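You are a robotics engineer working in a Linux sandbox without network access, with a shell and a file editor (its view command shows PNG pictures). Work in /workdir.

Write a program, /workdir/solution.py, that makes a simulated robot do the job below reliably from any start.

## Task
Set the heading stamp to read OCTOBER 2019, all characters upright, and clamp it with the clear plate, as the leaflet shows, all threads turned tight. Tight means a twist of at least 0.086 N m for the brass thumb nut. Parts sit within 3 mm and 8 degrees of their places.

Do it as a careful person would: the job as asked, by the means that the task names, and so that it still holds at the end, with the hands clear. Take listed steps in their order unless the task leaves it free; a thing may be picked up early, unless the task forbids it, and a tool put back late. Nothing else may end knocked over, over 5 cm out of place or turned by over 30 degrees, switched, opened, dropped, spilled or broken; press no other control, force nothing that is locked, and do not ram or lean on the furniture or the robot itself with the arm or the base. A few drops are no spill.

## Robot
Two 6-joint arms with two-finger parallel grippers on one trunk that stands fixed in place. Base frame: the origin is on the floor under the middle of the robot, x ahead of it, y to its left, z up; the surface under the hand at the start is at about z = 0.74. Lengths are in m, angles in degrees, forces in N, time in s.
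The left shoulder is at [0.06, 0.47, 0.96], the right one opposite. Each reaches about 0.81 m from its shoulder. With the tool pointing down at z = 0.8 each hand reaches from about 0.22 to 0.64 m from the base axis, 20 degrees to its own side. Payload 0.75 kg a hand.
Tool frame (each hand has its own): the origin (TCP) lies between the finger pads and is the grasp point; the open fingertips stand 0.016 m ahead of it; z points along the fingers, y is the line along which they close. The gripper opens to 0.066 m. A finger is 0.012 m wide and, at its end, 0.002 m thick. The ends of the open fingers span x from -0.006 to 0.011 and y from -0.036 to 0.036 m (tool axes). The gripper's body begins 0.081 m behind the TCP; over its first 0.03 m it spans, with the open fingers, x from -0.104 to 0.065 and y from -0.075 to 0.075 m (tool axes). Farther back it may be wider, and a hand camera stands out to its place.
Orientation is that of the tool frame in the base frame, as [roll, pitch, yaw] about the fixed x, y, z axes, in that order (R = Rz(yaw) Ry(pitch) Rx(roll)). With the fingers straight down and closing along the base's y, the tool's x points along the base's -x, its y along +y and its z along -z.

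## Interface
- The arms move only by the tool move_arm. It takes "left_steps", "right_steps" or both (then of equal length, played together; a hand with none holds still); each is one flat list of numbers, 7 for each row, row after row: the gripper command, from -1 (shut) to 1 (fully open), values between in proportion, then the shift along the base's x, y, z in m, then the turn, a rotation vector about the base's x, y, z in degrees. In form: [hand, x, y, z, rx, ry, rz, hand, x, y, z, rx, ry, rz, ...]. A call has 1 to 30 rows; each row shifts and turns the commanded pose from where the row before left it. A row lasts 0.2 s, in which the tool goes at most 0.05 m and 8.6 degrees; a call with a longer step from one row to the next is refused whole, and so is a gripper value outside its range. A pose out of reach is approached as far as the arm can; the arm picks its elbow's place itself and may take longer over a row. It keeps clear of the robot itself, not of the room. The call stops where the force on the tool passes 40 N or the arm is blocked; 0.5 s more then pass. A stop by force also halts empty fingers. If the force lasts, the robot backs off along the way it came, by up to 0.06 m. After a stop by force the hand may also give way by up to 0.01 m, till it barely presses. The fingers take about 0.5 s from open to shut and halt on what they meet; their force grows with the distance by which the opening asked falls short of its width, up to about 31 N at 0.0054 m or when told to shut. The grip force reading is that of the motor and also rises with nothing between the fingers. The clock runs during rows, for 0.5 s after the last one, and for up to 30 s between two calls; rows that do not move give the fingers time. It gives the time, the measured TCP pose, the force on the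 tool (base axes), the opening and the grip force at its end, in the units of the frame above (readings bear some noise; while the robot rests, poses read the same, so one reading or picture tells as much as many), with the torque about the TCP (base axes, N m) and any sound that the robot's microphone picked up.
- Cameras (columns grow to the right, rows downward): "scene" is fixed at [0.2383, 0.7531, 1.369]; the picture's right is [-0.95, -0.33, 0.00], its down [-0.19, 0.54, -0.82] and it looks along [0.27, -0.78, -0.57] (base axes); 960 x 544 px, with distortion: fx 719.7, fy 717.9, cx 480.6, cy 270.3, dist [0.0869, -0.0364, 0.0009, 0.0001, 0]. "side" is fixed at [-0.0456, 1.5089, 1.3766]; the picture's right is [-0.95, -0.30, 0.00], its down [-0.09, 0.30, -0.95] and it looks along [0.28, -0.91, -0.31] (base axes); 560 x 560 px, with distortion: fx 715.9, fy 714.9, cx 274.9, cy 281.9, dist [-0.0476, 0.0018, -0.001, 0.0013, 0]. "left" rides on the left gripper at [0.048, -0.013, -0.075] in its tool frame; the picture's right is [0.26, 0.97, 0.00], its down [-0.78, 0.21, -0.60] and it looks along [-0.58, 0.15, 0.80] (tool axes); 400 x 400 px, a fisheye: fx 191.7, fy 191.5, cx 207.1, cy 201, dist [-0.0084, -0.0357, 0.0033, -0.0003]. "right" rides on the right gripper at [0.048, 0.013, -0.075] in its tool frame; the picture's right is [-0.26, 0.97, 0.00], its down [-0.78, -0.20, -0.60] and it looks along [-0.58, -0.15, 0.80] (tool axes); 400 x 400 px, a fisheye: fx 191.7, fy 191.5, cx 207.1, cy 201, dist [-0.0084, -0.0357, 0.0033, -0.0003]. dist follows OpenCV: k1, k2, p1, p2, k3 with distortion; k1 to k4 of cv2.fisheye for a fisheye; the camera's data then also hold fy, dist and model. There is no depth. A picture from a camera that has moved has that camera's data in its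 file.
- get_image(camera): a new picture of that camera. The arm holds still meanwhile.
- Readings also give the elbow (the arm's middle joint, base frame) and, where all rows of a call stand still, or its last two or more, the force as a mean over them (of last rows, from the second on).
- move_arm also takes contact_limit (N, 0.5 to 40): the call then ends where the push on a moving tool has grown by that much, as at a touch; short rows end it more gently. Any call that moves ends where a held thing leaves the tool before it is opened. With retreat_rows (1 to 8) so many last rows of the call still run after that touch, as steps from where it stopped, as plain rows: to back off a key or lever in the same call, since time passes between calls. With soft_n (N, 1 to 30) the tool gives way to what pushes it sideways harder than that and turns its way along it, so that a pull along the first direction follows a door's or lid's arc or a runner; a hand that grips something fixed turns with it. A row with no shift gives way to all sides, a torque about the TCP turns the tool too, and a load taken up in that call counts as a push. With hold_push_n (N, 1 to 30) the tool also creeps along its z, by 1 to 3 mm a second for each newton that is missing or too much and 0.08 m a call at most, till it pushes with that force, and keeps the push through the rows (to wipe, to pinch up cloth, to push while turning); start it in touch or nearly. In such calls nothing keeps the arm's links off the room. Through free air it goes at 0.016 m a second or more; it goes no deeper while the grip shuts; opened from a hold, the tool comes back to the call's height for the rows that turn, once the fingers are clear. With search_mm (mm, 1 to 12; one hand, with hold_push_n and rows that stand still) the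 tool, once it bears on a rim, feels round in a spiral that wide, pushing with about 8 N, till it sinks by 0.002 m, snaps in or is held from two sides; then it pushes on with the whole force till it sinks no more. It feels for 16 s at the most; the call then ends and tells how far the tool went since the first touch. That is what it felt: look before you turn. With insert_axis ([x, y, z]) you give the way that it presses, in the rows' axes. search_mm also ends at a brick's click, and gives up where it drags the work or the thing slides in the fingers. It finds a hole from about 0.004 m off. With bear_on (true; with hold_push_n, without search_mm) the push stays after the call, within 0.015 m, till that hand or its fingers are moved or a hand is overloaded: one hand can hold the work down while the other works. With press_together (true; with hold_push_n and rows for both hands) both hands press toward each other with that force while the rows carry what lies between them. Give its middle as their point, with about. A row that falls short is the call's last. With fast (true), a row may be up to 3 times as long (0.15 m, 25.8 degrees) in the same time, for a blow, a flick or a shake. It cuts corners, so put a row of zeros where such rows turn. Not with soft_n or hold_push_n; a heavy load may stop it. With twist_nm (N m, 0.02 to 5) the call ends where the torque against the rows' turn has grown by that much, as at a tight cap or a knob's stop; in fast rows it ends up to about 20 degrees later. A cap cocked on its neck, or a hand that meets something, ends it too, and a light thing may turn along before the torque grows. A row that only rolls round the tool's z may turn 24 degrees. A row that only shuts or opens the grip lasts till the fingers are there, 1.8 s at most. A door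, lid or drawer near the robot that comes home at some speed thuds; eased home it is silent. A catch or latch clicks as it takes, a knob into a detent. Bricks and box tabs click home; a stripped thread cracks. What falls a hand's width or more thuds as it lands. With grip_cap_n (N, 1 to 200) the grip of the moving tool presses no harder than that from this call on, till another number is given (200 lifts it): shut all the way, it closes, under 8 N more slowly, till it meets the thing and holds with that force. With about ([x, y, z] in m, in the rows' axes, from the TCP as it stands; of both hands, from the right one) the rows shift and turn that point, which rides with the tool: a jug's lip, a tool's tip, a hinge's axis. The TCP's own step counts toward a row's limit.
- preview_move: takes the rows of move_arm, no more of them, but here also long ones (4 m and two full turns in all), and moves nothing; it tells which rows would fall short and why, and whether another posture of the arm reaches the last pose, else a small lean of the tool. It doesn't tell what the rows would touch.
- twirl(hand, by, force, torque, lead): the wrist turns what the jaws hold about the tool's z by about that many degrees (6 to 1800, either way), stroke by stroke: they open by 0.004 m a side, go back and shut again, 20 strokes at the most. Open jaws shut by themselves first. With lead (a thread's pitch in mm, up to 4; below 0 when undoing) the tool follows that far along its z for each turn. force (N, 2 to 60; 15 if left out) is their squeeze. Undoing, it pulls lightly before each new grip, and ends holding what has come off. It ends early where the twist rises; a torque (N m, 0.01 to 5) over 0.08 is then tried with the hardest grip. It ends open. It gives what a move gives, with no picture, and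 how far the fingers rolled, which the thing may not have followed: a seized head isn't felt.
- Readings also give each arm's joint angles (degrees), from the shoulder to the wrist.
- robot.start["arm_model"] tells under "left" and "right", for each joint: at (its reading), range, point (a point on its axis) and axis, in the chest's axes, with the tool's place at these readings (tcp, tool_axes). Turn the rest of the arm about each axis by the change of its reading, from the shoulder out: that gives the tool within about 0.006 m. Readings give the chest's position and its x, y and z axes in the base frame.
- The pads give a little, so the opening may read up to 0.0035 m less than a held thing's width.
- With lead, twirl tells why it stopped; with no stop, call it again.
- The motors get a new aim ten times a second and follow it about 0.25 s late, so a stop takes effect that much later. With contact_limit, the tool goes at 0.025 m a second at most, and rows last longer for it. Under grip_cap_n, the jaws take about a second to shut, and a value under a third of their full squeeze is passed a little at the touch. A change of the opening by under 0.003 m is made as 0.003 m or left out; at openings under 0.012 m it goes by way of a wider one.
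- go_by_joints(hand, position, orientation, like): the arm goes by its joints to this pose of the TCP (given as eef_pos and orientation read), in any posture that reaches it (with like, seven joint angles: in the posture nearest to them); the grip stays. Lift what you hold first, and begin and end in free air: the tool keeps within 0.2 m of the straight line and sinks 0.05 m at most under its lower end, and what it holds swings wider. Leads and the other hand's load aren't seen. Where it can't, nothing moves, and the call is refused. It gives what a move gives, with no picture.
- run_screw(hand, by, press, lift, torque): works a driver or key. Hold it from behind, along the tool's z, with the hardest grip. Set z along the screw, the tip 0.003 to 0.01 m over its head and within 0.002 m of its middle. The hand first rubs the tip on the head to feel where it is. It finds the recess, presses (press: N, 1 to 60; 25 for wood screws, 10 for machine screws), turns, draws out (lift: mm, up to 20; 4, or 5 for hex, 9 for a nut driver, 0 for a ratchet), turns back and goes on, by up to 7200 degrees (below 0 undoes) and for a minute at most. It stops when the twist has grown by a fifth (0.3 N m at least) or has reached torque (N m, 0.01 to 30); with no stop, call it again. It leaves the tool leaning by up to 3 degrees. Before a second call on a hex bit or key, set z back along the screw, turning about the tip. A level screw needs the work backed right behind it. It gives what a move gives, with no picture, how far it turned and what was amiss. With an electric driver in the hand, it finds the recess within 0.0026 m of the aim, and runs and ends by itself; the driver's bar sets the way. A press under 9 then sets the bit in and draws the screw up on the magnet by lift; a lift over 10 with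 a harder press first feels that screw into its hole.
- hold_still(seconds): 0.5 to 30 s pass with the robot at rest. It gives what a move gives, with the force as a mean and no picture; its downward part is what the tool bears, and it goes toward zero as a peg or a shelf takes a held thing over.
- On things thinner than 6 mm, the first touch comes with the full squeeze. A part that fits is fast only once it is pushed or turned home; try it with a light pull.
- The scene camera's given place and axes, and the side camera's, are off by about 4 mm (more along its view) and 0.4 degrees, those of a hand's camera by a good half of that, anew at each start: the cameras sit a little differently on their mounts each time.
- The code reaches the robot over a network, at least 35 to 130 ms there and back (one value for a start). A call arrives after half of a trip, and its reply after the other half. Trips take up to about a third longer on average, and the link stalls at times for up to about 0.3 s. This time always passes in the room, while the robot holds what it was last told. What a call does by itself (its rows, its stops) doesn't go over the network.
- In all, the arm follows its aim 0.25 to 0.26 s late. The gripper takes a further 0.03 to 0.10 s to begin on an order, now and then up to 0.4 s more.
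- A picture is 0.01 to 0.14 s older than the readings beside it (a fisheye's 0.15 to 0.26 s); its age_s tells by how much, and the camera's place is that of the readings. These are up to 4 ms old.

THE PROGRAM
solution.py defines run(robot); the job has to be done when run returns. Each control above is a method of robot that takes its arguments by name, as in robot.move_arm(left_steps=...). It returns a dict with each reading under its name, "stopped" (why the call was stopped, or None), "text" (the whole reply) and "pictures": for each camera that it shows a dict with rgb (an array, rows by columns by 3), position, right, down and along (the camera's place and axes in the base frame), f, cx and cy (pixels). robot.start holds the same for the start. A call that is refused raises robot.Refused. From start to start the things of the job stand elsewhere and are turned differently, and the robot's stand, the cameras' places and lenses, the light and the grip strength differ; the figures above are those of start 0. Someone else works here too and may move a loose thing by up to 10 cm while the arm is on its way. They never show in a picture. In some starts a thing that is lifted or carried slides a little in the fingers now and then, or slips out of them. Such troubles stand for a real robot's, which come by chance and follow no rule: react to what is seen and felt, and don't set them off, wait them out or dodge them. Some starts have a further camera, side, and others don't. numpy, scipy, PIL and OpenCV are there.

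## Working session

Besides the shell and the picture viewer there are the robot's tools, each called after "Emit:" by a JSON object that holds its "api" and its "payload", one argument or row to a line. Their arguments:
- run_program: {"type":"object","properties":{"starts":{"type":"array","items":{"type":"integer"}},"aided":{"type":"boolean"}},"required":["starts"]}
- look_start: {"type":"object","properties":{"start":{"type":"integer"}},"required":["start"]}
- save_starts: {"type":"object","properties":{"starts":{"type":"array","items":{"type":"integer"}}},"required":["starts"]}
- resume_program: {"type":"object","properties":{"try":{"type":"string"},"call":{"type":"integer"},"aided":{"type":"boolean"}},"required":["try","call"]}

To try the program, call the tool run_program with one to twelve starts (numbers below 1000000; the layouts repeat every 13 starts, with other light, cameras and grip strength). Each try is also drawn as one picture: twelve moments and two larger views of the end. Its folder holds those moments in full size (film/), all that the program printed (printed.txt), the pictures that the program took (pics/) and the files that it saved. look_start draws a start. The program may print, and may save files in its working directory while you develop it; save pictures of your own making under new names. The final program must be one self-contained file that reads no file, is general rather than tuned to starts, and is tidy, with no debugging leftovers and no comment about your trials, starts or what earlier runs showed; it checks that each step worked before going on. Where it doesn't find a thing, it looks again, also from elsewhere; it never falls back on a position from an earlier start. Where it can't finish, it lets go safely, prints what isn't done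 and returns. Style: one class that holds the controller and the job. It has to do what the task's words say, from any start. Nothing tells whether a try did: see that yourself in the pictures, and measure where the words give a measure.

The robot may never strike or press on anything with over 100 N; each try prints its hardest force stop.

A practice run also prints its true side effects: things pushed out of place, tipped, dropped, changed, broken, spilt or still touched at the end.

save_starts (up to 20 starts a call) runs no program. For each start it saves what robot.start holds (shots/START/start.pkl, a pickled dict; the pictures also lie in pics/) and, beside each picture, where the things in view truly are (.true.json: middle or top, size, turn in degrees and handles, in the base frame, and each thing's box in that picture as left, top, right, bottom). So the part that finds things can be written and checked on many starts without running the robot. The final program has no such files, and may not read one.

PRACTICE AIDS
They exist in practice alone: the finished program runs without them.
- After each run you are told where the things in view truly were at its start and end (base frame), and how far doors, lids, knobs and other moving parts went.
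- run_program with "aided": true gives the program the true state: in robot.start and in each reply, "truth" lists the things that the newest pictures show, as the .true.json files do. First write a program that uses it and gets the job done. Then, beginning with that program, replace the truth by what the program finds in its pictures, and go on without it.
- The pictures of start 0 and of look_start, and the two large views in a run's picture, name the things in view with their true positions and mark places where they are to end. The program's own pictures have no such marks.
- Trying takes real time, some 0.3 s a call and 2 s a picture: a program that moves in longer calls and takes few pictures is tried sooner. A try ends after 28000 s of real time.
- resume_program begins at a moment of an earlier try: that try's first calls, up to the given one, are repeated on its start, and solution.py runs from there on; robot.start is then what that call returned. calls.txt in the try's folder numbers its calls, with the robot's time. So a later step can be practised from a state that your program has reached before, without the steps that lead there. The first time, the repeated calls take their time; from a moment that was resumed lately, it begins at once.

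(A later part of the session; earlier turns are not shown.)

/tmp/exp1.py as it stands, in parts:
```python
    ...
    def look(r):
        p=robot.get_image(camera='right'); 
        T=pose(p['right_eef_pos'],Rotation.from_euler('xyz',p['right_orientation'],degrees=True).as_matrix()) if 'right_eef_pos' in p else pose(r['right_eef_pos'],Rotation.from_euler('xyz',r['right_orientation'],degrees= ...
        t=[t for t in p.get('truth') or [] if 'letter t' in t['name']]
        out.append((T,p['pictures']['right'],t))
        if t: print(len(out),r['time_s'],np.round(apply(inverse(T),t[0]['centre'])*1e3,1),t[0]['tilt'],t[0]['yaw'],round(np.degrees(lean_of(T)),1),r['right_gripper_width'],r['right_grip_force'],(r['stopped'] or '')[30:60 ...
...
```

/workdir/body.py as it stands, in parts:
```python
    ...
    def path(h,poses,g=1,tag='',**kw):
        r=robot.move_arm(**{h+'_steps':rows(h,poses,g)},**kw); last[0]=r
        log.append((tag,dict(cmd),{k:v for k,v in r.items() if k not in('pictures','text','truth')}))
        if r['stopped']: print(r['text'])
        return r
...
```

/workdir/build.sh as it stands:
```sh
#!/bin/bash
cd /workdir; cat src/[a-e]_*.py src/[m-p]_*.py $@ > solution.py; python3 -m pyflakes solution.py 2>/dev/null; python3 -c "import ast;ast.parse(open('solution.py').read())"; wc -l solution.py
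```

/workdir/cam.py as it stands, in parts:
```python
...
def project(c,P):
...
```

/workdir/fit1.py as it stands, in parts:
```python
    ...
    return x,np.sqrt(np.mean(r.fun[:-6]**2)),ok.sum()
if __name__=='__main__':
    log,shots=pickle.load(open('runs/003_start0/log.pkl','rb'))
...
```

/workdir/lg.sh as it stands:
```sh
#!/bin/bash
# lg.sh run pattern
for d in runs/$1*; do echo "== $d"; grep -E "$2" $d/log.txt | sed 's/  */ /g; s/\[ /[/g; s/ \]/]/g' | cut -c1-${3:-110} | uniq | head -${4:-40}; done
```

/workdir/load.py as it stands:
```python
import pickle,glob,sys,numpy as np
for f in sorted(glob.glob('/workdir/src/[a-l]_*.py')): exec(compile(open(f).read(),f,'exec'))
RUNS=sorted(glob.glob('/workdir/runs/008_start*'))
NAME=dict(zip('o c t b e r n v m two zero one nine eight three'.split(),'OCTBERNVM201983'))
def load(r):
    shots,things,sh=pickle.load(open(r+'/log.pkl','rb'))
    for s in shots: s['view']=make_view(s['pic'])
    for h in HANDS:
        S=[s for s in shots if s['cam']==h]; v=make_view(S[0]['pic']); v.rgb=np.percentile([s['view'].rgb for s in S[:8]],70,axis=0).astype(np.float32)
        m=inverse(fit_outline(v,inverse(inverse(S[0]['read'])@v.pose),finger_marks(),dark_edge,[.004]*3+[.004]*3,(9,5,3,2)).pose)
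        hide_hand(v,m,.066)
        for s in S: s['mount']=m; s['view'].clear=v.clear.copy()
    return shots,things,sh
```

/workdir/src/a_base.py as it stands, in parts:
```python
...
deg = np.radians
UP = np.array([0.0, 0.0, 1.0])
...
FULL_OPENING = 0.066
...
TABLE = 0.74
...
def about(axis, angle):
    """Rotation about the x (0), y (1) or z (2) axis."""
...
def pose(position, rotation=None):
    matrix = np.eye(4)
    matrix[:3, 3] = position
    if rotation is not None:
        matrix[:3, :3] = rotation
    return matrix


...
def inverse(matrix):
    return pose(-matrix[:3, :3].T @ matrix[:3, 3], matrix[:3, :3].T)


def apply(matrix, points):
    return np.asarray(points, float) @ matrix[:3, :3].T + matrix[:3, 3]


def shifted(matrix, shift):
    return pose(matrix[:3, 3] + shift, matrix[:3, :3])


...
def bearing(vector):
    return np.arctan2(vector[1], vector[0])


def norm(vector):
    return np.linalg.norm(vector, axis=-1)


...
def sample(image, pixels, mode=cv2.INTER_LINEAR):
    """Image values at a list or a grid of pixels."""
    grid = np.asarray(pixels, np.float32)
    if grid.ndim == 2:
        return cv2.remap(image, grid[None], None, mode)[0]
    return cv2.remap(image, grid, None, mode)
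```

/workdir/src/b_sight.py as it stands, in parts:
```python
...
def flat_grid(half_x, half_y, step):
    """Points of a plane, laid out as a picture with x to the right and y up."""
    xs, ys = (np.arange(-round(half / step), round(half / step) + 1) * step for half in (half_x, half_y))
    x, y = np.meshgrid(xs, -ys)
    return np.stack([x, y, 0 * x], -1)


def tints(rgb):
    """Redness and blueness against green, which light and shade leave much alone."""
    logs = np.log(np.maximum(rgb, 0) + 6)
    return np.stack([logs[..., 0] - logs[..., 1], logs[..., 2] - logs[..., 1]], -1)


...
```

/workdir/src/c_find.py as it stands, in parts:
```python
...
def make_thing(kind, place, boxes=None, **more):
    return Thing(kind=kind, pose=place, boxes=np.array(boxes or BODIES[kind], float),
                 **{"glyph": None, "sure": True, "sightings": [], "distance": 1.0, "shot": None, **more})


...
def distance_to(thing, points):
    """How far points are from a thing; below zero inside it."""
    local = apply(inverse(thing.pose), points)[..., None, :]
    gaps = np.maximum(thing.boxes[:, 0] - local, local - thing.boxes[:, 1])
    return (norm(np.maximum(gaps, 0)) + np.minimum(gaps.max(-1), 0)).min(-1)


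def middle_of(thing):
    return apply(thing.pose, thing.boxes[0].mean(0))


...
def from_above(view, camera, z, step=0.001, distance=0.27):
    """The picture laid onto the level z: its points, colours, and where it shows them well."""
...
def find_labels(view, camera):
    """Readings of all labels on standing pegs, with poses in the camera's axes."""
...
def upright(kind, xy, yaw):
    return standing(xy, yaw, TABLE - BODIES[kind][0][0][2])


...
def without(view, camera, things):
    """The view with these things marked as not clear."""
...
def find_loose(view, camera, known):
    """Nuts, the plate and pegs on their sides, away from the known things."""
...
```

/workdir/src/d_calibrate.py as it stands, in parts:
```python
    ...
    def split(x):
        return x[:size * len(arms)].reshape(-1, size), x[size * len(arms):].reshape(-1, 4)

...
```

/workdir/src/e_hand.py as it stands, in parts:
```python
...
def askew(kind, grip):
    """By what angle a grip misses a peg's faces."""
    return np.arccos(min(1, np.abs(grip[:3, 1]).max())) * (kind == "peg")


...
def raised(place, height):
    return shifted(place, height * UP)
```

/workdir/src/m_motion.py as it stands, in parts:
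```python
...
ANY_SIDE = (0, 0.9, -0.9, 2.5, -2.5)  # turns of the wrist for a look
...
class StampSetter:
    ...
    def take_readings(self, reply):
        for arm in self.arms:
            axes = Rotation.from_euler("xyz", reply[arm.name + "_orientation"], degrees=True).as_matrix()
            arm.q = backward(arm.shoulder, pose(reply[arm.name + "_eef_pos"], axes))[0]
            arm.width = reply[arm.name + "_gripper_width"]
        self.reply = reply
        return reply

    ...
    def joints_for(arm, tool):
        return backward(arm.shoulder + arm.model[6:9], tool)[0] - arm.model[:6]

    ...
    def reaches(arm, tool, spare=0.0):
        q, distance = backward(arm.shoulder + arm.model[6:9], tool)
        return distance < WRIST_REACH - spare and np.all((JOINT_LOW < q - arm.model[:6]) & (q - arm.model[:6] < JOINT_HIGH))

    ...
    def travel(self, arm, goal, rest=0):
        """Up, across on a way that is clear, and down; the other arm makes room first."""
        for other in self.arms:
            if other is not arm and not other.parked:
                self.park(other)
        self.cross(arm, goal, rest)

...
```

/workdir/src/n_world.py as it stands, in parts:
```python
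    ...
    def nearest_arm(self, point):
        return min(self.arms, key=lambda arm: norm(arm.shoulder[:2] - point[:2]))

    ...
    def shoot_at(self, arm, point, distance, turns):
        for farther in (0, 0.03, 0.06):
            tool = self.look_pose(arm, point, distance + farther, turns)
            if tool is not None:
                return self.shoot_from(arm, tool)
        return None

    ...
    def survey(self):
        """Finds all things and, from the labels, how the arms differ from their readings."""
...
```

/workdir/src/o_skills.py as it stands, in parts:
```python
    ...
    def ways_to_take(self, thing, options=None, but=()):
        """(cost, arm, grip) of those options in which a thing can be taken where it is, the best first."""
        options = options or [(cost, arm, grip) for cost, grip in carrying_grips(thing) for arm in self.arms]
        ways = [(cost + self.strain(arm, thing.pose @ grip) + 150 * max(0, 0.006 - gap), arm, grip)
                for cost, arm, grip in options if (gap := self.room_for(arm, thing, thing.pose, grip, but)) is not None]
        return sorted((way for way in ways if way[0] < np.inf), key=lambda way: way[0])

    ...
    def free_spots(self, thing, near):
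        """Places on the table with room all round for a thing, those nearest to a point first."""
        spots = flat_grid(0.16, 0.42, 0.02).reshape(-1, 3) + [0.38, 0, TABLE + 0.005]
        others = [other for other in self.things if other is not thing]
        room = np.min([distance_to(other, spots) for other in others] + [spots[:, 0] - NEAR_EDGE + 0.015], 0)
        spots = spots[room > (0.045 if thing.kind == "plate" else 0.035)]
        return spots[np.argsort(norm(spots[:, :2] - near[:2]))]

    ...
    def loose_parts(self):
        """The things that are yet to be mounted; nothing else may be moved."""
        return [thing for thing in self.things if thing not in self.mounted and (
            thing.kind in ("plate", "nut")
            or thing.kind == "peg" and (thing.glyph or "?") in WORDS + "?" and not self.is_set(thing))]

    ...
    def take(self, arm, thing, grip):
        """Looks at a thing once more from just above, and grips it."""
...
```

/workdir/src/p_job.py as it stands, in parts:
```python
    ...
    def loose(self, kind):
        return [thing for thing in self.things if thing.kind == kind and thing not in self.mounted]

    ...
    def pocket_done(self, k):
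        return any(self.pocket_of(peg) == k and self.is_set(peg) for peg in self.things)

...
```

View /workdir/view/a.png

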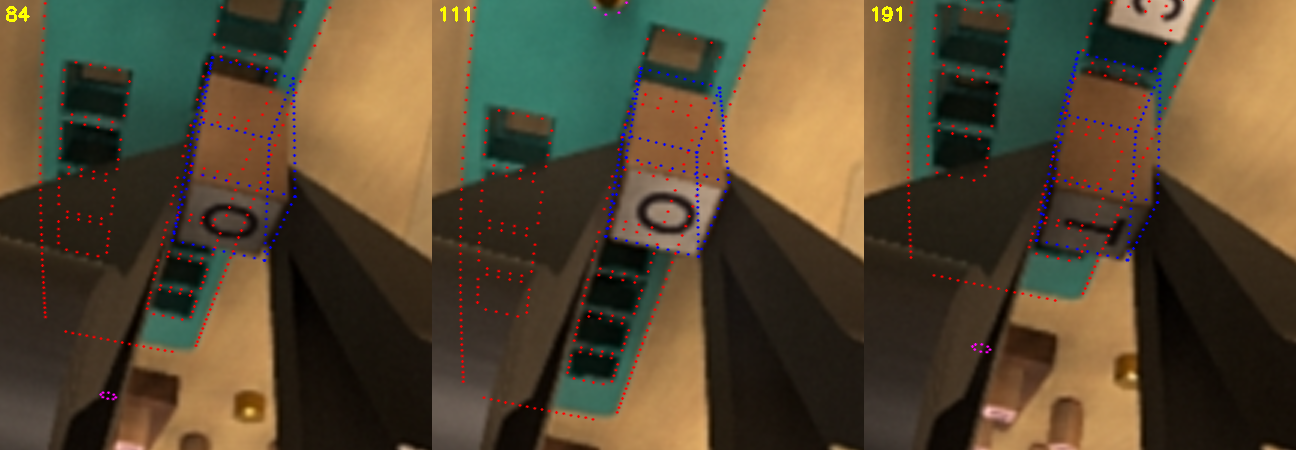

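```bash
cd /workdir && grep -vE "sync|first touch" runs/046_start209/log.txt | awk -F'[][]' '$2>=384 && $2<=490' | sed 's/  */ /g; s/\[ /[/g; s/ \]/]/g' | cut -c1-150; python3 - <<'P'
import pickle,builtins
exec(open('/workdir/load.py').read()); builtins.Thing=Thing
L=pickle.load(open('/workdir/runs/045_start203/log.pkl','rb')); print(L[-1]['truth'][0])
L=pickle.load(open('/workdir/runs/046_start209/log.pkl','rb')); print([(e['call'],e['held']) for e in L if 384<e['call']<480])
P
```

```text
[386] frame [0.1 0.3] 0.06
[386] reading the words 916.1
[390] frame [-0.1 -0.3] -0.02
[390] laying the plate on 922.8
[399] descended [1. 1.4 0.5]
[400] took left plate None width 0.0148 lean 0 room 0.03
[401] text move_arm ['stopped in row 12 (left hand): the held thing left the tool; the commanded pose is now the measured one']
[401] Setback: the left arm has stopped: stopped in row 12 (left hand): the held thing left the tool; the commanded pose is now the measured one
[407] frame [-0.1 -0.3] -0.11
[411] descended [0.2 0.2 -0.4]
[412] took right plate None width 0.0148 lean 0 room 0.03
[415] frame [-0. 0.] 0.03
[416] plate peck 1 [[86.5, 4.2, 51.4], [-83.5, 4.3, 51.0]] [1.1, -0.2, 14.5]
[417] plate search [[84.3, 6.7, 44.2], [-85.7, 7.2, 41.0]] it sank and bears again, or is held from two sides; the commanded pose is now the measured 
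[422] frame [0.1 0.3] 0.02
[423] plate peck 1 [[85.6, 3.6, 50.7], [-84.4, 3.2, 49.4]] [7.5, 4.7, 15.9]
[424] plate search [[85.7, 1.2, 49.8], [-84.2, 3.8, 48.0]] 
[429] frame [0. -0.] 0.01
[430] plate peck 1 [[86.7, 3.7, 49.0], [-83.2, 1.7, 48.5]] [0.6, -0.2, 12.7]
[431] plate search [[86.0, 1.2, 47.8], [-84.0, 2.0, 46.6]] 
[436] frame [-0.2 -0.] 0.06
[437] plate peck 1 [[86.1, 0.9, 47.2], [-83.9, 2.1, 47.4]] [7.6, 3.8, 11.7]
[438] plate search [[85.9, -0.4, 48.0], [-84.1, 3.8, 46.9]] 
[443] frame [0. -0.3] 0.13
[444] plate peck 1 [[86.8, 4.3, 47.4], [-83.1, -0.0, 47.1]] [6.7, 3.4, 12.6]
[445] plate search [[86.7, 2.1, 47.7], [-83.3, 1.8, 47.0]] 
[450] frame [0. 0.1] -0.15
[451] plate peck 1 [[86.3, 0.4, 47.8], [-83.6, 3.6, 46.6]] [7.9, 5.7, 12.1]
[452] plate search [[87.8, -0.8, 48.1], [-82.0, 6.8, 46.5]] 
[452] Setback: the plate won't go onto the studs
[458] set down [0.34 -0.14] [-1.6 -0. -0.8]
[466] descended [-1. 0.2 1.]
[467] took right plate None width 0.0148 lean 0 room 0.03
[470] frame [0. 0.3] 0.06
[471] plate peck 0 [[84.6, 0.1, 40.3], [-85.4, 0.8, 39.7]] [-1.4, -0.9, 3.3]
[472] plate seat [[84.9, 0.7, 34.5], [-85.1, 1.3, 33.9]]
[475] frame [0.2 -0.2] -0.09
[475] sits plate [0. -0.8] 0.54 1.0
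[475] starting nut 1 1152.0
[478] frame [0.3 -1.1] 0.08
[479] descended [-1.8 1.9 -0.4]
[480] took right nut None width 0.0174 lean 0 room 0.004
[483] frame [-0.7 1.1] -0.12
[484] nut peck [0.9 0.8 -1.7] [-1.4, -2.2, 7.8]
[486] nut roll [-0.2 1. -3.] [13.8, 13.2, -4.5] None
[488] running nut 1 down 1187.3
{'name': 'stamp frame', 'centre': [0.435, -0.094, 0.765], 'size': [0.196, 0.066, 0.05], 'yaw': -10.0, 'tilt': 0, 'foot_top_z': [0.74, 0.79]}
[(386, None), (390, None), (393, None), (398, None), (407, None), (410, None), (415, 'plate'), (422, 'plate'), (429, 'plate'), (436, 'plate'), (443, 'plate'), (450, 'plate'), (462, None), (465, None), (470, 'plate'), (475, None), (478, None)]
```

```bash
cd /workdir && python3 show.py 046_start209 407,410,415,422,450,470 1 "(0,0,400,360)"
```

```text
(no output)
```

View /workdir/view/a.png

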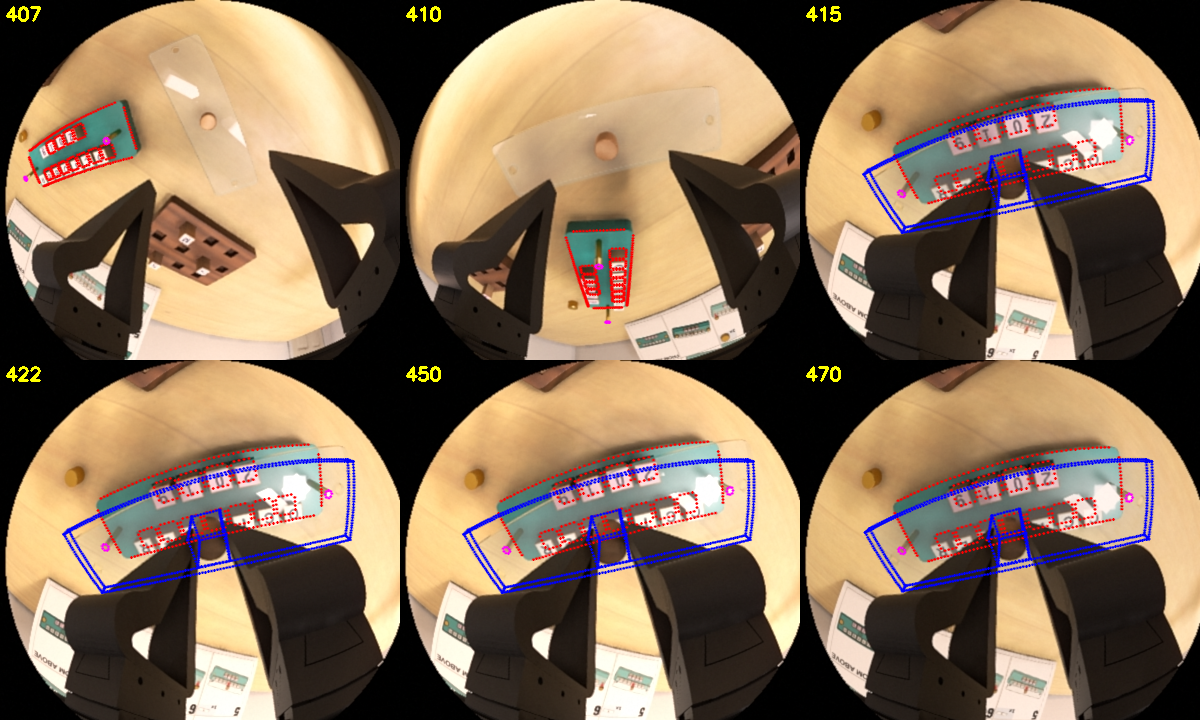

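```bash
cd /workdir && cat > src/x_rain.py <<'E'

def experiment(s):
    R = np.random.default_rng(int(abs(s.arms[0].q.sum()) * 1e4)); drops = []
    NAME = dict(zip('OCTBERNVM201983', 'o c t b e r n v m two zero one nine eight three'.split()))
    s.survey()
    for k in range(3):
        for _ in range(5):
            if not s.pocket_done(k): s.attempt(functools.partial(s.set_peg, k))
    racks = [t for t in s.things if t.kind == 'rack']
    def drop(thing, target, speed):
        ways = [w for w in s.ways_to_take(thing) if w[0] < 0.9 and askew(thing.kind, w[2]) < 0.05]
        for _, arm, grip in ways[:60]:
            put = None
            for yaw in deg(R.permutation(np.arange(0, 360, 30))):
                place = raised(upright(thing.kind, target, yaw), 0.062)
                if s.reaches(arm, place @ grip, 0.02) and abs(s.joints_for(arm, place @ grip)[3]) < 0.7: put = place; break
            if put is not None: break
        else:
            return None
        s.take(arm, thing, grip)
        tool = put @ arm.grip; way = about(2, bearing(target - arm.shoulder[:2]) + R.uniform(-1.6, 1.6))[:, 0]
        s.travel(arm, shifted(tool, -way * (3 * speed + 0.3 * speed)))
        w = arm.width
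        rows = [[-1 if i < 4 else 2 * (w + 0.008) / FULL_OPENING - 1, *(way * speed), 0, 0, 0] for i in range(6)]
        s.take_readings(s.robot.move_arm(**{arm.name + '_steps': [float(v) for r in rows for v in r]}))
        arm.command, arm.in_step, arm.held, arm.opening = arm.q, False, None, FULL_OPENING
        first = s.robot.n
        point = np.r_[target, TABLE + 0.02]
        s.shoot_at(s.nearest_arm(point), point, 0.2, ANY_SIDE)
        name = {'peg': ' %s peg' % NAME.get(thing.glyph), 'nut': 'nut', 'plate': 'plate'}[thing.kind]
        tr = [t for t in s.robot.last['truth'] if t['name'].endswith(name)]
        if not tr: print('DROP', thing.kind, 'lost'); return None
        t = min(tr, key=lambda t: norm(np.array(t['centre'][:2]) - target)); point = np.array(t['centre'])
        print('DROP', thing.kind, thing.glyph, speed, 'target', np.round(target, 3), 'off', np.round((point[:2] - target) * 1e3), 'z', round((point[2] - TABLE) * 1e3), 'tilt', t['tilt'],
              'gap', [round(distance_to(o, point * [1, 1, 0] + UP * (TABLE + .005)) * 1e3) for o in racks + [s.frame]], 'call', first)
        for turns in (ANY_SIDE, (1.6, 2.6), (-1.6, -2.6)):
            s.shoot_at(s.nearest_arm(point), point, 0.14, turns)
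        drops.append(dict(first=first, last=s.robot.n, kind=thing.kind, glyph=thing.glyph, truth=t))
        pickle.dump(drops, open('drops.pkl', 'wb'))
        return t
    def attempt(*a):
        try: return drop(*a)
        except (Setback, s.robot.Refused) as e:
            print('Setback', e)
            for arm in s.arms: arm.held = None
    def on(o, x, y): return apply(o.pose, [x, y, 0])[:2]
    targets = [(on(s.frame, 0.045, R.uniform(-.02, .02)), 0.005), (on(s.frame, -0.04, R.uniform(-.02, .02)), 0.005), (on(racks[0], 0.04, R.uniform(-.04, .04)), 0.02), (on(racks[0], -0.04, R.uniform(-.04, .04)), 0.04),
               (on(racks[1], R.uniform(-.03, .03), R.uniform(-.02, .02)), 0.01), (on(racks[1], R.uniform(-.03, .03), 0.056 * R.choice([-1, 1])), 0.01)]
    for target, speed in targets + [(None, 0.04)] * 2:
        for peg in sorted((t for t in s.loose_parts() if t.kind == 'peg' and t.glyph), key=lambda t: norm(t.pose[:2, 3] - (target if target is not None else [.4, 0]))):
            at = target if target is not None else s.free_spots(peg, peg.pose[:3, 3] - [.1, 0, 0])[3][:2]
            if attempt(peg, at, speed) or peg not in s.things: break
    for nut, last in zip(s.loose('nut'), (on(s.frame, 0.0, -0.01), on(racks[0], 0, R.uniform(-.04, .04)))):
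        for k in range(4):
            t = attempt(nut, last if k == 3 else s.free_spots(nut, np.array([.36, nut.pose[1, 3], 0]))[3][:2], 0.04 if k < 3 else 0.01)
            if not t or t['tilt'] > 10 or k == 3: break
            nut.pose = upright('nut', t['centre'], 0); s.things.append(nut)
    for plate in s.loose('plate'):
        attempt(plate, [on(s.frame, 0.02, 0.02), on(racks[0], 0.0, 0.06), on(racks[1], 0.03, 0.05)][R.integers(3)], 0.02)
E
./build.sh src/z_dev.py src/x_rain.py
```

```text
2068 solution.py
```

Emit:
{"api": "run_program", "payload": {
  "starts": [3,8,10,13],
  "aided": true
}}

```text
start 3: the program ran to its end; ended at 892 s after 401 calls; force stops 0; side effects: none; picture: runs/047_start3/film.png
truly, at the start (base frame, m): stamp frame middle [0.368, -0.105, 0.765], turned 172.0 degrees; letter o peg middle [0.363, 0.151, 0.756], turned -128.0 degrees; letter c peg middle [0.575, 0.335, 0.756], turned -6.0 degrees; letter t peg middle [0.324, 0.062, 0.756], turned 154.0 degrees; letter o peg middle [0.478, 0.067, 0.756], turned 63.0 degrees; letter b peg middle [0.661, 0.248, 0.756], turned -125.0 degrees; letter e peg middle [0.512, 0.334, 0.756], turned 9.0 degrees; letter r peg middle [0.431, 0.046, 0.756], turned 59.0 degrees; figure two peg middle [0.315, -0.191, 0.756], turned -169.0 degrees; figure zero peg middle [0.511, -0.35, 0.756], turned -129.0 degrees; figure one peg middle [0.568, -0.365, 0.756], turned 104.0 degrees; figure nine peg middle [0.588, -0.242, 0.756], turned 122.0 degrees; clear clamp plate middle [0.579, -0.017, 0.753], turned 75.0 degrees; brass thumb nut middle [0.593, -0.176, 0.747], turned 21.0 degrees; brass thumb nut middle [0.676, -0.334, 0.747], turned 14.0 degrees; letter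 m peg middle [0.478, 0.153, 0.764], turned -90.0 degrees
truly, at the end (base frame, m): stamp frame middle [0.368, -0.105, 0.765], turned 171.0 degrees; letter o peg middle [0.506, 0.168, 0.766], turned 86.0 degrees; letter c peg middle [0.405, -0.13, 0.758], turned 171.0 degrees; letter t peg middle [0.385, -0.127, 0.758], turned 171.0 degrees; letter o peg middle [0.426, -0.133, 0.758], turned 171.0 degrees; letter b peg middle [0.553, 0.326, 0.748], turned 90.0 degrees; letter e peg middle [0.488, 0.2, 0.766], turned -93.0 degrees; letter r peg middle [0.427, -0.026, 0.748], turned -18.0 degrees; figure two peg middle [0.326, -0.045, 0.748], turned -40.0 degrees; figure zero peg middle [0.555, -0.281, 0.748], turned 5.0 degrees; figure one peg middle [0.477, -0.362, 0.756], turned 0.0 degrees; figure nine peg middle [0.512, -0.208, 0.766], turned 116.0 degrees; clear clamp plate middle [0.362, -0.133, 0.79], turned -22.0 degrees; brass thumb nut middle [0.414, -0.175, 0.747], turned 146.0 degrees; brass thumb nut middle [0.34, -0.303, 0.749], turned -33.0 degrees; figure eight peg middle [0.501, -0.192, 0.764], turned -88.0 degrees

start 8: the program ran to its end; ended at 734 s after 329 calls; force stops 0; side effects: none; picture: runs/047_start8/film.png
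truly, at the start (base frame, m): stamp frame middle [0.435, -0.097, 0.765], turned -8.0 degrees; letter o peg middle [0.473, 0.251, 0.756], turned -129.0 degrees; letter c peg middle [0.326, 0.133, 0.756], turned 6.0 degrees; letter t peg middle [0.513, 0.215, 0.756], turned 150.0 degrees; letter o peg middle [0.604, 0.13, 0.756], turned 35.0 degrees; letter b peg middle [0.426, 0.069, 0.756], turned -120.0 degrees; letter e peg middle [0.343, -0.009, 0.756], turned -155.0 degrees; letter r peg middle [0.653, -0.044, 0.756], turned -11.0 degrees; figure two peg middle [0.625, -0.284, 0.756], turned 86.0 degrees; figure zero peg middle [0.385, -0.341, 0.756], turned -146.0 degrees; figure one peg middle [0.642, -0.413, 0.756], turned -151.0 degrees; figure nine peg middle [0.491, -0.178, 0.756], turned -77.0 degrees; clear clamp plate middle [0.593, -0.153, 0.753], turned -90.0 degrees; brass thumb nut middle [0.458, -0.456, 0.747], turned -81.0 degrees; brass thumb nut middle [0.555, -0.356, 0.747], turned 171.0 degrees; figure eight peg middle [0.501, -0.293, 0.764], turned -90.0 degrees
truly, at the end (base frame, m): stamp frame middle [0.435, -0.097, 0.765], turned -8.0 degrees; letter o peg middle [0.534, 0.043, 0.774], turned -120.0 degrees; letter c peg middle [0.397, -0.072, 0.758], turned -8.0 degrees; letter t peg middle [0.418, -0.076, 0.758], turned -8.0 degrees; letter o peg middle [0.377, -0.07, 0.758], turned -8.0 degrees; letter b peg middle [0.545, 0.13, 0.766], turned -50.0 degrees; letter e peg middle [0.493, -0.058, 0.748], turned 100.0 degrees; letter r peg middle [0.653, -0.044, 0.756], turned -11.0 degrees; figure two peg middle [0.557, -0.309, 0.748], turned -30.0 degrees; figure zero peg middle [0.515, -0.332, 0.766], turned 1.0 degrees; figure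 one peg middle [0.403, -0.379, 0.748], turned 20.0 degrees; figure nine peg middle [0.479, -0.119, 0.775], turned 150.0 degrees; clear clamp plate middle [0.404, -0.288, 0.763], turned -111.0 degrees; brass thumb nut middle [0.364, -0.415, 0.749], turned -27.0 degrees; brass thumb nut middle [0.342, -0.356, 0.747], turned -129.0 degrees; figure eight peg middle [0.501, -0.293, 0.764], turned -90.0 degrees

start 10: the program ran to its end; ended at 813 s after 360 calls; force stops 0; side effects: none; picture: runs/047_start10/film.png
truly, at the start (base frame, m): stamp frame middle [0.494, -0.018, 0.765], turned -88.0 degrees; letter o peg middle [0.641, -0.051, 0.756], turned -2.0 degrees; letter c peg middle [0.325, -0.034, 0.756], turned -148.0 degrees; letter t peg middle [0.456, 0.358, 0.756], turned -74.0 degrees; letter o peg middle [0.406, -0.11, 0.756], turned -164.0 degrees; letter b peg middle [0.314, 0.115, 0.756], turned 72.0 degrees; letter e peg middle [0.61, 0.254, 0.756], turned 43.0 degrees; letter r peg middle [0.516, 0.335, 0.756], turned 102.0 degrees; figure two peg middle [0.617, -0.234, 0.756], turned 58.0 degrees; figure zero peg middle [0.352, -0.117, 0.756], turned 146.0 degrees; figure one peg middle [0.556, -0.14, 0.756], turned -89.0 degrees; figure nine peg middle [0.578, -0.207, 0.756], turned -40.0 degrees; clear clamp plate middle [0.637, 0.092, 0.753], turned -90.0 degrees; brass thumb nut middle [0.597, -0.335, 0.747], turned -67.0 degrees; brass thumb nut middle [0.417, -0.02, 0.747], turned 107.0 degrees; letter m peg middle [0.478, 0.153, 0.764], turned -90.0 degrees
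truly, at the end (base frame, m): stamp frame middle [0.494, -0.018, 0.765], turned -88.0 degrees; letter o peg middle [0.641, -0.051, 0.756], turned -2.0 degrees; letter c peg middle [0.511, 0.023, 0.758], turned -88.0 degrees; letter t peg middle [0.512, 0.003, 0.758], turned -88.0 degrees; letter o peg middle [0.51, 0.044, 0.758], turned -87.0 degrees; letter b peg middle [0.22, 0.12, 0.748], turned 151.0 degrees; letter e peg middle [0.546, 0.142, 0.774], turned 26.0 degrees; letter r peg middle [0.477, 0.201, 0.765], turned 0.0 degrees; figure two peg middle [0.563, -0.263, 0.748], turned -51.0 degrees; figure zero peg middle [0.476, -0.003, 0.766], turned -178.0 degrees; figure one peg middle [0.519, -0.032, 0.767], turned -3.0 degrees; figure nine peg middle [0.495, -0.237, 0.766], turned -59.0 degrees; clear clamp plate middle [0.564, -0.012, 0.753], turned -82.0 degrees; brass thumb nut middle [0.328, -0.347, 0.747], turned 151.0 degrees; brass thumb nut middle [0.414, 0.074, 0.749], turned 177.0 degrees; figure eight peg middle [0.501, -0.193, 0.764], turned -90.0 degrees

start 13: the program ran to its end; ended at 1093 s after 454 calls; force stops 0; side effects: none; picture: runs/047_start13/film.png
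truly, at the start (base frame, m): stamp frame middle [0.324, -0.175, 0.765], turned -116.0 degrees; letter o peg middle [0.549, 0.023, 0.756], turned -18.0 degrees; letter c peg middle [0.443, 0.036, 0.756], turned 69.0 degrees; letter t peg middle [0.538, 0.298, 0.756], turned -125.0 degrees; letter o peg middle [0.417, 0.164, 0.756], turned -120.0 degrees; letter b peg middle [0.38, 0.113, 0.756], turned -128.0 degrees; letter e peg middle [0.665, 0.231, 0.756], turned 143.0 degrees; letter r peg middle [0.681, 0.324, 0.756], turned -52.0 degrees; figure two peg middle [0.519, -0.029, 0.756], turned -91.0 degrees; figure zero peg middle [0.453, -0.058, 0.756], turned 158.0 degrees; figure one peg middle [0.372, -0.342, 0.756], turned 42.0 degrees; figure nine peg middle [0.61, -0.235, 0.756], turned 119.0 degrees; clear clamp plate middle [0.607, -0.063, 0.753], turned 92.0 degrees; brass thumb nut middle [0.5, -0.173, 0.747], turned -3.0 degrees; brass thumb nut middle [0.691, -0.216, 0.747], turned 139.0 degrees; figure eight peg middle [0.551, -0.243, 0.764], turned -90.0 degrees
truly, at the end (base frame, m): stamp frame middle [0.324, -0.175, 0.765], turned -116.0 degrees; letter o peg middle [0.367, -0.128, 0.758], turned -116.0 degrees; letter c peg middle [0.359, -0.146, 0.758], turned -117.0 degrees; letter t peg middle [0.349, -0.164, 0.758], turned -117.0 degrees; letter o peg middle [0.546, 0.176, 0.775], turned 155.0 degrees; letter b peg middle [0.588, -0.226, 0.748], turned -40.0 degrees; letter e peg middle [0.518, 0.28, 0.756], turned 60.0 degrees; letter r peg middle [0.556, 0.376, 0.756], turned 118.0 degrees; figure two peg middle [0.581, 0.045, 0.748], turned 94.0 degrees; figure zero peg middle [0.285, -0.028, 0.748], turned 53.0 degrees; figure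 one peg middle [0.318, -0.287, 0.748], turned 129.0 degrees; figure nine peg middle [0.569, -0.29, 0.766], turned -79.0 degrees; clear clamp plate middle [0.334, -0.212, 0.777], turned -51.0 degrees; brass thumb nut middle [0.312, -0.166, 0.766], turned -79.0 degrees; brass thumb nut middle [0.386, -0.199, 0.747], turned 167.0 degrees; figure peg holder middle [0.53, -0.285, 0.749], turned -90.0 degrees
```

```bash
cd /workdir; ./lg.sh 047 "DROP|Setback|Trace" 130 40
```

```text
== runs/047_start10
[137] DROP peg 1 0.005 target [0.515 -0.058] off [4. 26.] z 27 tilt 90 gap [141, 134, -5] call 133
[159] DROP peg 0 0.005 target [0.479 0.025] off [-3. -28.] z 26 tilt 126 gap [112, 164, -5] call 154
[180] DROP peg R 0.02 target [0.494 0.239] off [-17. -38.] z 25 tilt 116 gap [-5, 368, 118] call 176
[197] DROP peg E 0.04 target [0.529 0.159] off [17. -17.] z 34 tilt 0 gap [-5, 308, 61] call 193
[217] DROP peg 9 0.01 target [0.475 -0.246] off [20. 9.] z 26 tilt 90 gap [346, -5, 124] call 213
[236] DROP peg 2 0.01 target [0.54 -0.235] off [23. -28.] z 8 tilt 90 gap [372, 33, 156] call 232
[254] DROP peg B 0.04 target [0.24 0.12] off [-20. 0.] z 8 tilt 90 gap [235, 361, 241] call 250
[278] DROP nut None 0.04 target [0.38 -0.02] off [34. 94.] z 9 tilt 90 gap [54, 244, 44] call 274
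[297] DROP nut None 0.04 target [0.38 -0.34] off [11. -8.] z 7 tilt 0 gap [461, 69, 247] call 293
[314] DROP nut None 0.04 target [0.38 -0.34] off [17. -10.] z 7 tilt 0 gap [463, 66, 247] call 310
[331] DROP nut None 0.04 target [0.34 -0.36] off [-12. 13.] z 7 tilt 0 gap [473, 122, 273] call 327
[351] DROP plate None 0.02 target [0.518 -0.033] off [46. 21.] z 13 tilt 0 gap [121, 158, 34] call 346
== runs/047_start13
[169] DROP peg 1 0.005 target [0.313 -0.22] off [5. -67.] z 8 tilt 90 gap [390, 163, 14] call 165
[186] DROP peg 0 0.005 target [0.352 -0.144] off [-67. 116.] z 8 tilt 90 gap [232, 272, 67] call 182
[204] DROP peg O 0.02 target [0.536 0.188] off [10. -12.] z 35 tilt 38 gap [-5, 393, 315] call 200
[226] DROP peg 2 0.04 target [0.557 0.108] off [24. -63.] z 8 tilt 90 gap [13, 262, 236] call 222
[247] DROP peg 9 0.01 target [0.518 -0.303] off [51. 13.] z 26 tilt 90 gap [348, -2, 240] call 243
[267] DROP peg B 0.01 target [0.581 -0.265] off [7. 39.] z 8 tilt 90 gap [284, 19, 228] call 263
[285] DROP peg E 0.04 target [0.5 0.28] off [18. 0.] z 16 tilt 0 gap [42, 498, 395] call 281
[305] DROP peg R 0.04 target [0.54 0.36] off [16. 16.] z 16 tilt 0 gap [138, 593, 498] call 301
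[323] DROP nut None 0.04 target [0.42 -0.18] off [4. -9.] z 7 tilt 0 gap [258, 63, 65] call 319
[340] DROP nut None 0.04 target [0.4 -0.22] off [10. 6.] z 7 tilt 0 gap [287, 69, 64] call 336
[357] DROP nut None 0.04 target [0.4 -0.2] off [-3. 18.] z 7 tilt 0 gap [261, 90, 38] call 353
[374] DROP nut None 0.01 target [0.313 -0.169] off [-1. 3.] z 26 tilt 0 gap [292, 175, -5] call 370
[394] DROP nut None 0.04 target [0.4 -0.2] off [18. -7.] z 7 tilt 0 gap [277, 62, 68] call 390
[411] DROP nut None 0.04 target [0.4 -0.22] off [-4. 20.] z 7 tilt 0 gap [278, 85, 45] call 407
[428] DROP nut None 0.04 target [0.4 -0.22] off [-14. 21.] z 7 tilt 0 gap [281, 95, 36] call 424
[448] DROP plate None 0.02 target [0.331 -0.201] off [3. -11.] z 37 tilt 14 gap [317, 145, -5] call 444
== runs/047_start3
[175] DROP peg 2 0.005 target [0.326 -0.083] off [-2. -1.] z 35 tilt 0 gap [232, 139, -5] call 171
[192] DROP peg R 0.005 target [0.406 -0.119] off [21. 93.] z 8 tilt 90 gap [137, 143, 51] call 188
[210] DROP peg E 0.02 target [0.491 0.239] off [-7. -48.] z 29 tilt 114 gap [-5, 358, 274] call 206
[227] DROP peg O 0.04 target [0.479 0.159] off [27. 9.] z 26 tilt 90 gap [-5, 334, 254] call 223
[250] DROP peg 9 0.01 target [0.481 -0.238] off [31. 30.] z 26 tilt 90 gap [317, -5, 78] call 246
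[267] DROP peg 0 0.01 target [0.537 -0.243] off [18. -38.] z 8 tilt 90 gap [390, 27, 162] call 263
[286] DROP peg B 0.04 target [0.54 0.36] off [13. -34.] z 8 tilt 90 gap [37, 492, 418] call 282
[304] DROP peg 1 0.04 target [0.46 -0.38] off [17. 18.] z 16 tilt 0 gap [471, 63, 214] call 300
[321] DROP nut None 0.04 target [0.38 -0.32] off [-5. 16.] z 7 tilt 0 gap [420, 63, 166] call 317
[338] DROP nut None 0.04 target [0.38 -0.3] off [-40. -3.] z 9 tilt 90 gap [427, 98, 170] call 334
[359] DROP nut None 0.04 target [0.36 -0.2] off [14. 4.] z 7 tilt 0 gap [315, 61, 59] call 355
[376] DROP nut None 0.04 target [0.38 -0.2] off [33. 26.] z 7 tilt 180 gap [286, 21, 32] call 372
[395] DROP plate None 0.02 target [0.346 -0.119] off [16. -14.] z 50 tilt 21 gap [258, 80, -1] call 391
== runs/047_start8
[161] DROP peg 9 0.005 target [0.47 -0.125] off [9. 6.] z 35 tilt 0 gap [120, 153, -5] call 157
[178] DROP peg E 0.005 target [0.391 -0.079] off [102. 21.] z 8 tilt 90 gap [59, 213, 18] call 174
[198] DROP peg B 0.02 target [0.501 0.131] off [44. -1.] z 26 tilt 90 gap [-5, 402, 211] call 194
[216] DROP peg O 0.04 target [0.508 0.051] off [26. -8.] z 34 tilt 0 gap [-5, 314, 124] call 212
[235] DROP peg 0 0.01 target [0.488 -0.358] off [27. 26.] z 26 tilt 90 gap [333, -2, 185] call 231
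[252] DROP peg 2 0.01 target [0.528 -0.335] off [29. 26.] z 8 tilt 90 gap [310, 41, 166] call 248
[269] DROP peg 1 0.04 target [0.38 -0.36] off [23. -19.] z 8 tilt 90 gap [383, 25, 247] call 265
[286] DROP nut None 0.04 target [0.32 -0.42] off [44. 5.] z 9 tilt 90 gap [425, 66, 289] call 282
[303] DROP nut None 0.04 target [0.34 -0.38] off [6. 23.] z 7 tilt 0 gap [373, 82, 234] call 299
[312] Setback things have moved around the nut
[323] DROP plate None 0.02 target [0.421 -0.31] off [-17. 22.] z 23 tilt 19 gap [292, 21, 157] call 319
```

```bash
cd /workdir && cat > rain.py <<'P'
import pickle,builtins,re,sys
exec(open('/workdir/load.py').read()); builtins.Thing=Thing
import os
def cases(pattern='047'):
    cache='/tmp/cases_%s.pkl'%pattern
    if os.path.exists(cache): return pickle.load(open(cache,'rb'))
    out=[]
    for r in sorted(glob.glob('/workdir/runs/%s_start*'%pattern)):
        L=pickle.load(open(r+'/log.pkl','rb'))
        for d in pickle.load(open(r+'/drops.pkl','rb')):
            es=[e for e in L if d['first']<e['call']<=d['last']]
            for e in es: e['cam']=e['tool']@e['mount']
            out.append(dict(d,run=r.split('start')[1],shots=es))
    pickle.dump(out,open(cache,'wb')); return out
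def fview(e):
    v=SimpleNamespace(**vars(e['view'])); v.rgb=np.float32(v.rgb); return v
def top(e,c,half=.045,step=.0006):
    v=fview(e); return sample(v.rgb,project(v,apply(inverse(e['cam']),flat_grid(half,half,step)+c)),cv2.INTER_CUBIC)
def put(ims,w,name='a'):
    ims=[np.uint8(np.clip(i,0,255)) for i in ims]; ims+=[0*ims[0]]*(-len(ims)%w)
    cv2.imwrite('/workdir/view/%s.png'%name,np.vstack([np.hstack(ims[i:i+w]) for i in range(0,len(ims),w)])[...,::-1])
if __name__=='__main__':
    C=cases(); ims=[]
    sel=[(i,c) for i,c in enumerate(C) if eval(sys.argv[1],dict(c=c,t=c['truth'],k=c['kind'],z=c['truth']['centre'][2]-.74,i=i))]
    for i,c in sel:
        for e in c['shots'][1:1+int(sys.argv[2])]:
            im=np.ascontiguousarray(top(e,np.array(c['truth']['centre']),float(sys.argv[3]),float(sys.argv[3])/80)); cv2.putText(im,'%d z%d t%d'%(i,round((c['truth']['centre'][2]-.74)*1e3),c['truth']['tilt']),(2,12),0,.4,(0,0,255),1); ims.append(im)
    put(ims[:40],8); print(len(ims))
P
python3 rain.py "k=='peg' and z>.02" 2 .04
```

```text
30
```

View /workdir/view/a.png

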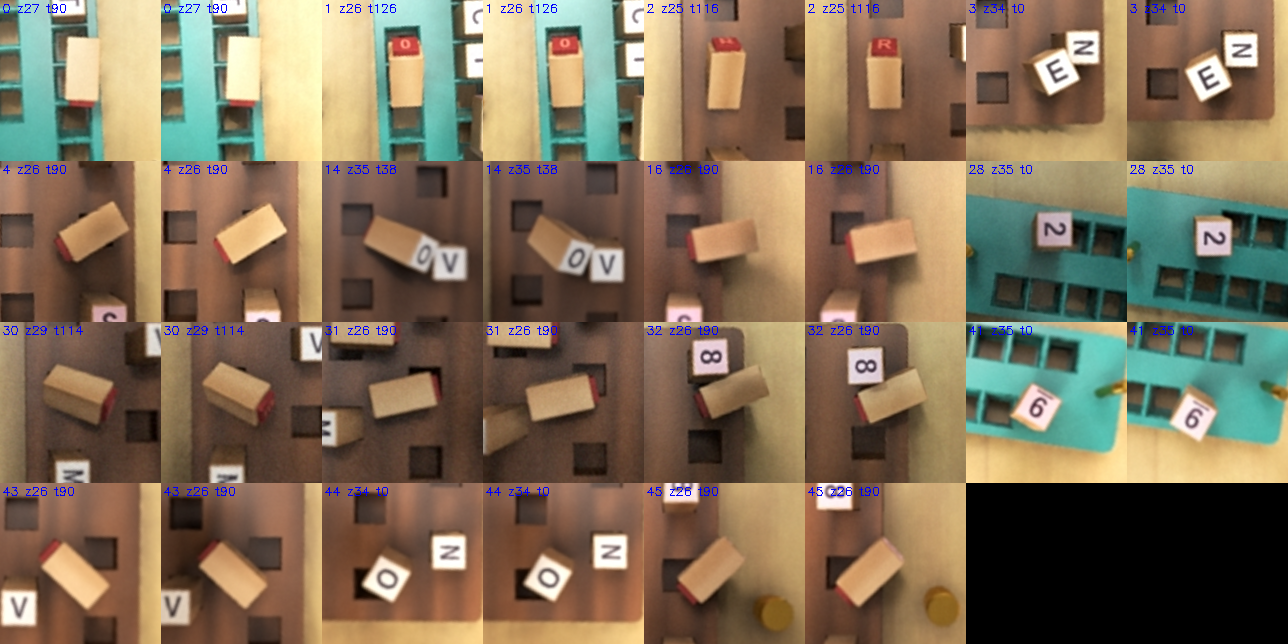

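```bash
cd /workdir && python3 rain.py "k=='nut' and (t['tilt']>5 or z>.02 or i in (8,21,36))" 3 .025 && cp view/a.png view/b.png && python3 rain.py "k=='plate'" 2 .11 && python3 -c "
import cv2,numpy as np
a,b=cv2.imread('view/a.png'),cv2.imread('view/b.png'); cv2.imwrite('view/a.png',np.vstack([b,a]))"
```

```text
24
8
```

View /workdir/view/a.png

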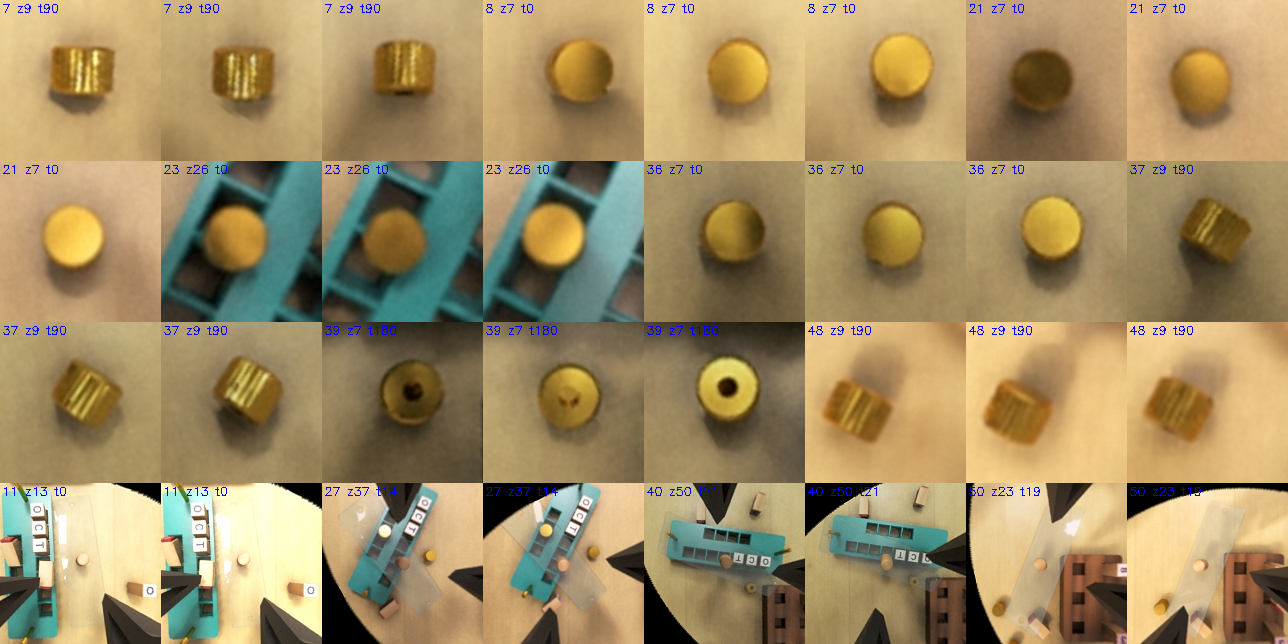

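```bash
cd /workdir && cat > t37.py <<'P'
from rain import *
import matplotlib; matplotlib.use('Agg'); import matplotlib.pyplot as plt
C=cases(); D=collections.defaultdict(list)
for i,c in enumerate(C):
    t=c['truth']; p=np.array(t['centre']); res=[]
    for e in c['shots']:
        v=fview(e); cam=e['cam']
        known=[make_thing(k,P,b.tolist(),glyph=g) for k,g,P,b in e['things'] if g or k in('rack','leaflet','frame')]
        if c['kind']!='peg' or t['tilt']>10:
            f=[f for f in find_loose(v,cam,known) if norm(middle_of(f)[:2]-p[:2])<.02]
            res.append(' '.join('%s%.0f'%(x.kind[:2]+'?'*(not x.sure),1e3*norm(middle_of(x)[:2]-p[:2])) for x in f) or '-')
        else:
            f=[apply(cam,l[0].pose[:3,3]) for l in find_labels(v,cam) if l[0].glyph==c['glyph']]
            res.append(' '.join('%.0f'%((x[2]-TABLE)*1e3) for x in f if norm(x[:2]-p[:2])<.02) or '-')
        pts,rgb,sh=from_above(without(v,cam,known),cam,TABLE); look=lambda r:np.r_[tints(r),np.log(r[1]+6)]
        tab=look(np.median(rgb[sh&(pts[...,0]>.2)&(pts[...,0]<.66)],0))
        def at(q):
            px=project(v,apply(inverse(cam),np.array(q)[None])); 
            return [look(sample(v.rgb,px)[0])-tab] if sample(v.clear,px,cv2.INTER_NEAREST)[0] and norm(np.array(q)-cam[:3,3])<.25 else []
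        if c['kind']=='peg' and t['tilt']>60: D['peg']+=at(p+[0,0,.008])
        if c['kind']=='nut': D['nut']+=at(p+[0.004,0,.007])
        for k in known:
            if k.kind in('rack','frame'):
                for _ in range(3): D[k.kind]+=at(apply(k.pose,[*(np.random.uniform(-.9,.9,2)*k.boxes[0][1][:2]),.018]))
        for q in pts[sh][np.random.randint(0,sh.sum(),3)]: D['table']+=at(q)
    print(i,c['run'],c['kind'],round((p[2]-TABLE)*1e3),t['tilt'],res)
fig,ax=plt.subplots(1,2,figsize=(13,6))
for k,a in D.items():
    a=np.array(a); ax[0].plot(a[:,0],a[:,1],'.',label=k,ms=4); ax[1].plot(a[:,0],a[:,2],'.',ms=4)
ax[0].legend(); ax[0].grid(); ax[1].grid(); ax[1].set_xlim(-.5,.6); plt.tight_layout(); plt.savefig('view/a.png')
P
python3 t37.py 2>&1 | tail -60
```

```text
Traceback (most recent call last):
  File "/workdir/t37.py", line 2, in <module>
    import matplotlib; matplotlib.use('Agg'); import matplotlib.pyplot as plt
    ^^^^^^^^^^^^^^^^^
ModuleNotFoundError: No module named 'matplotlib'
```

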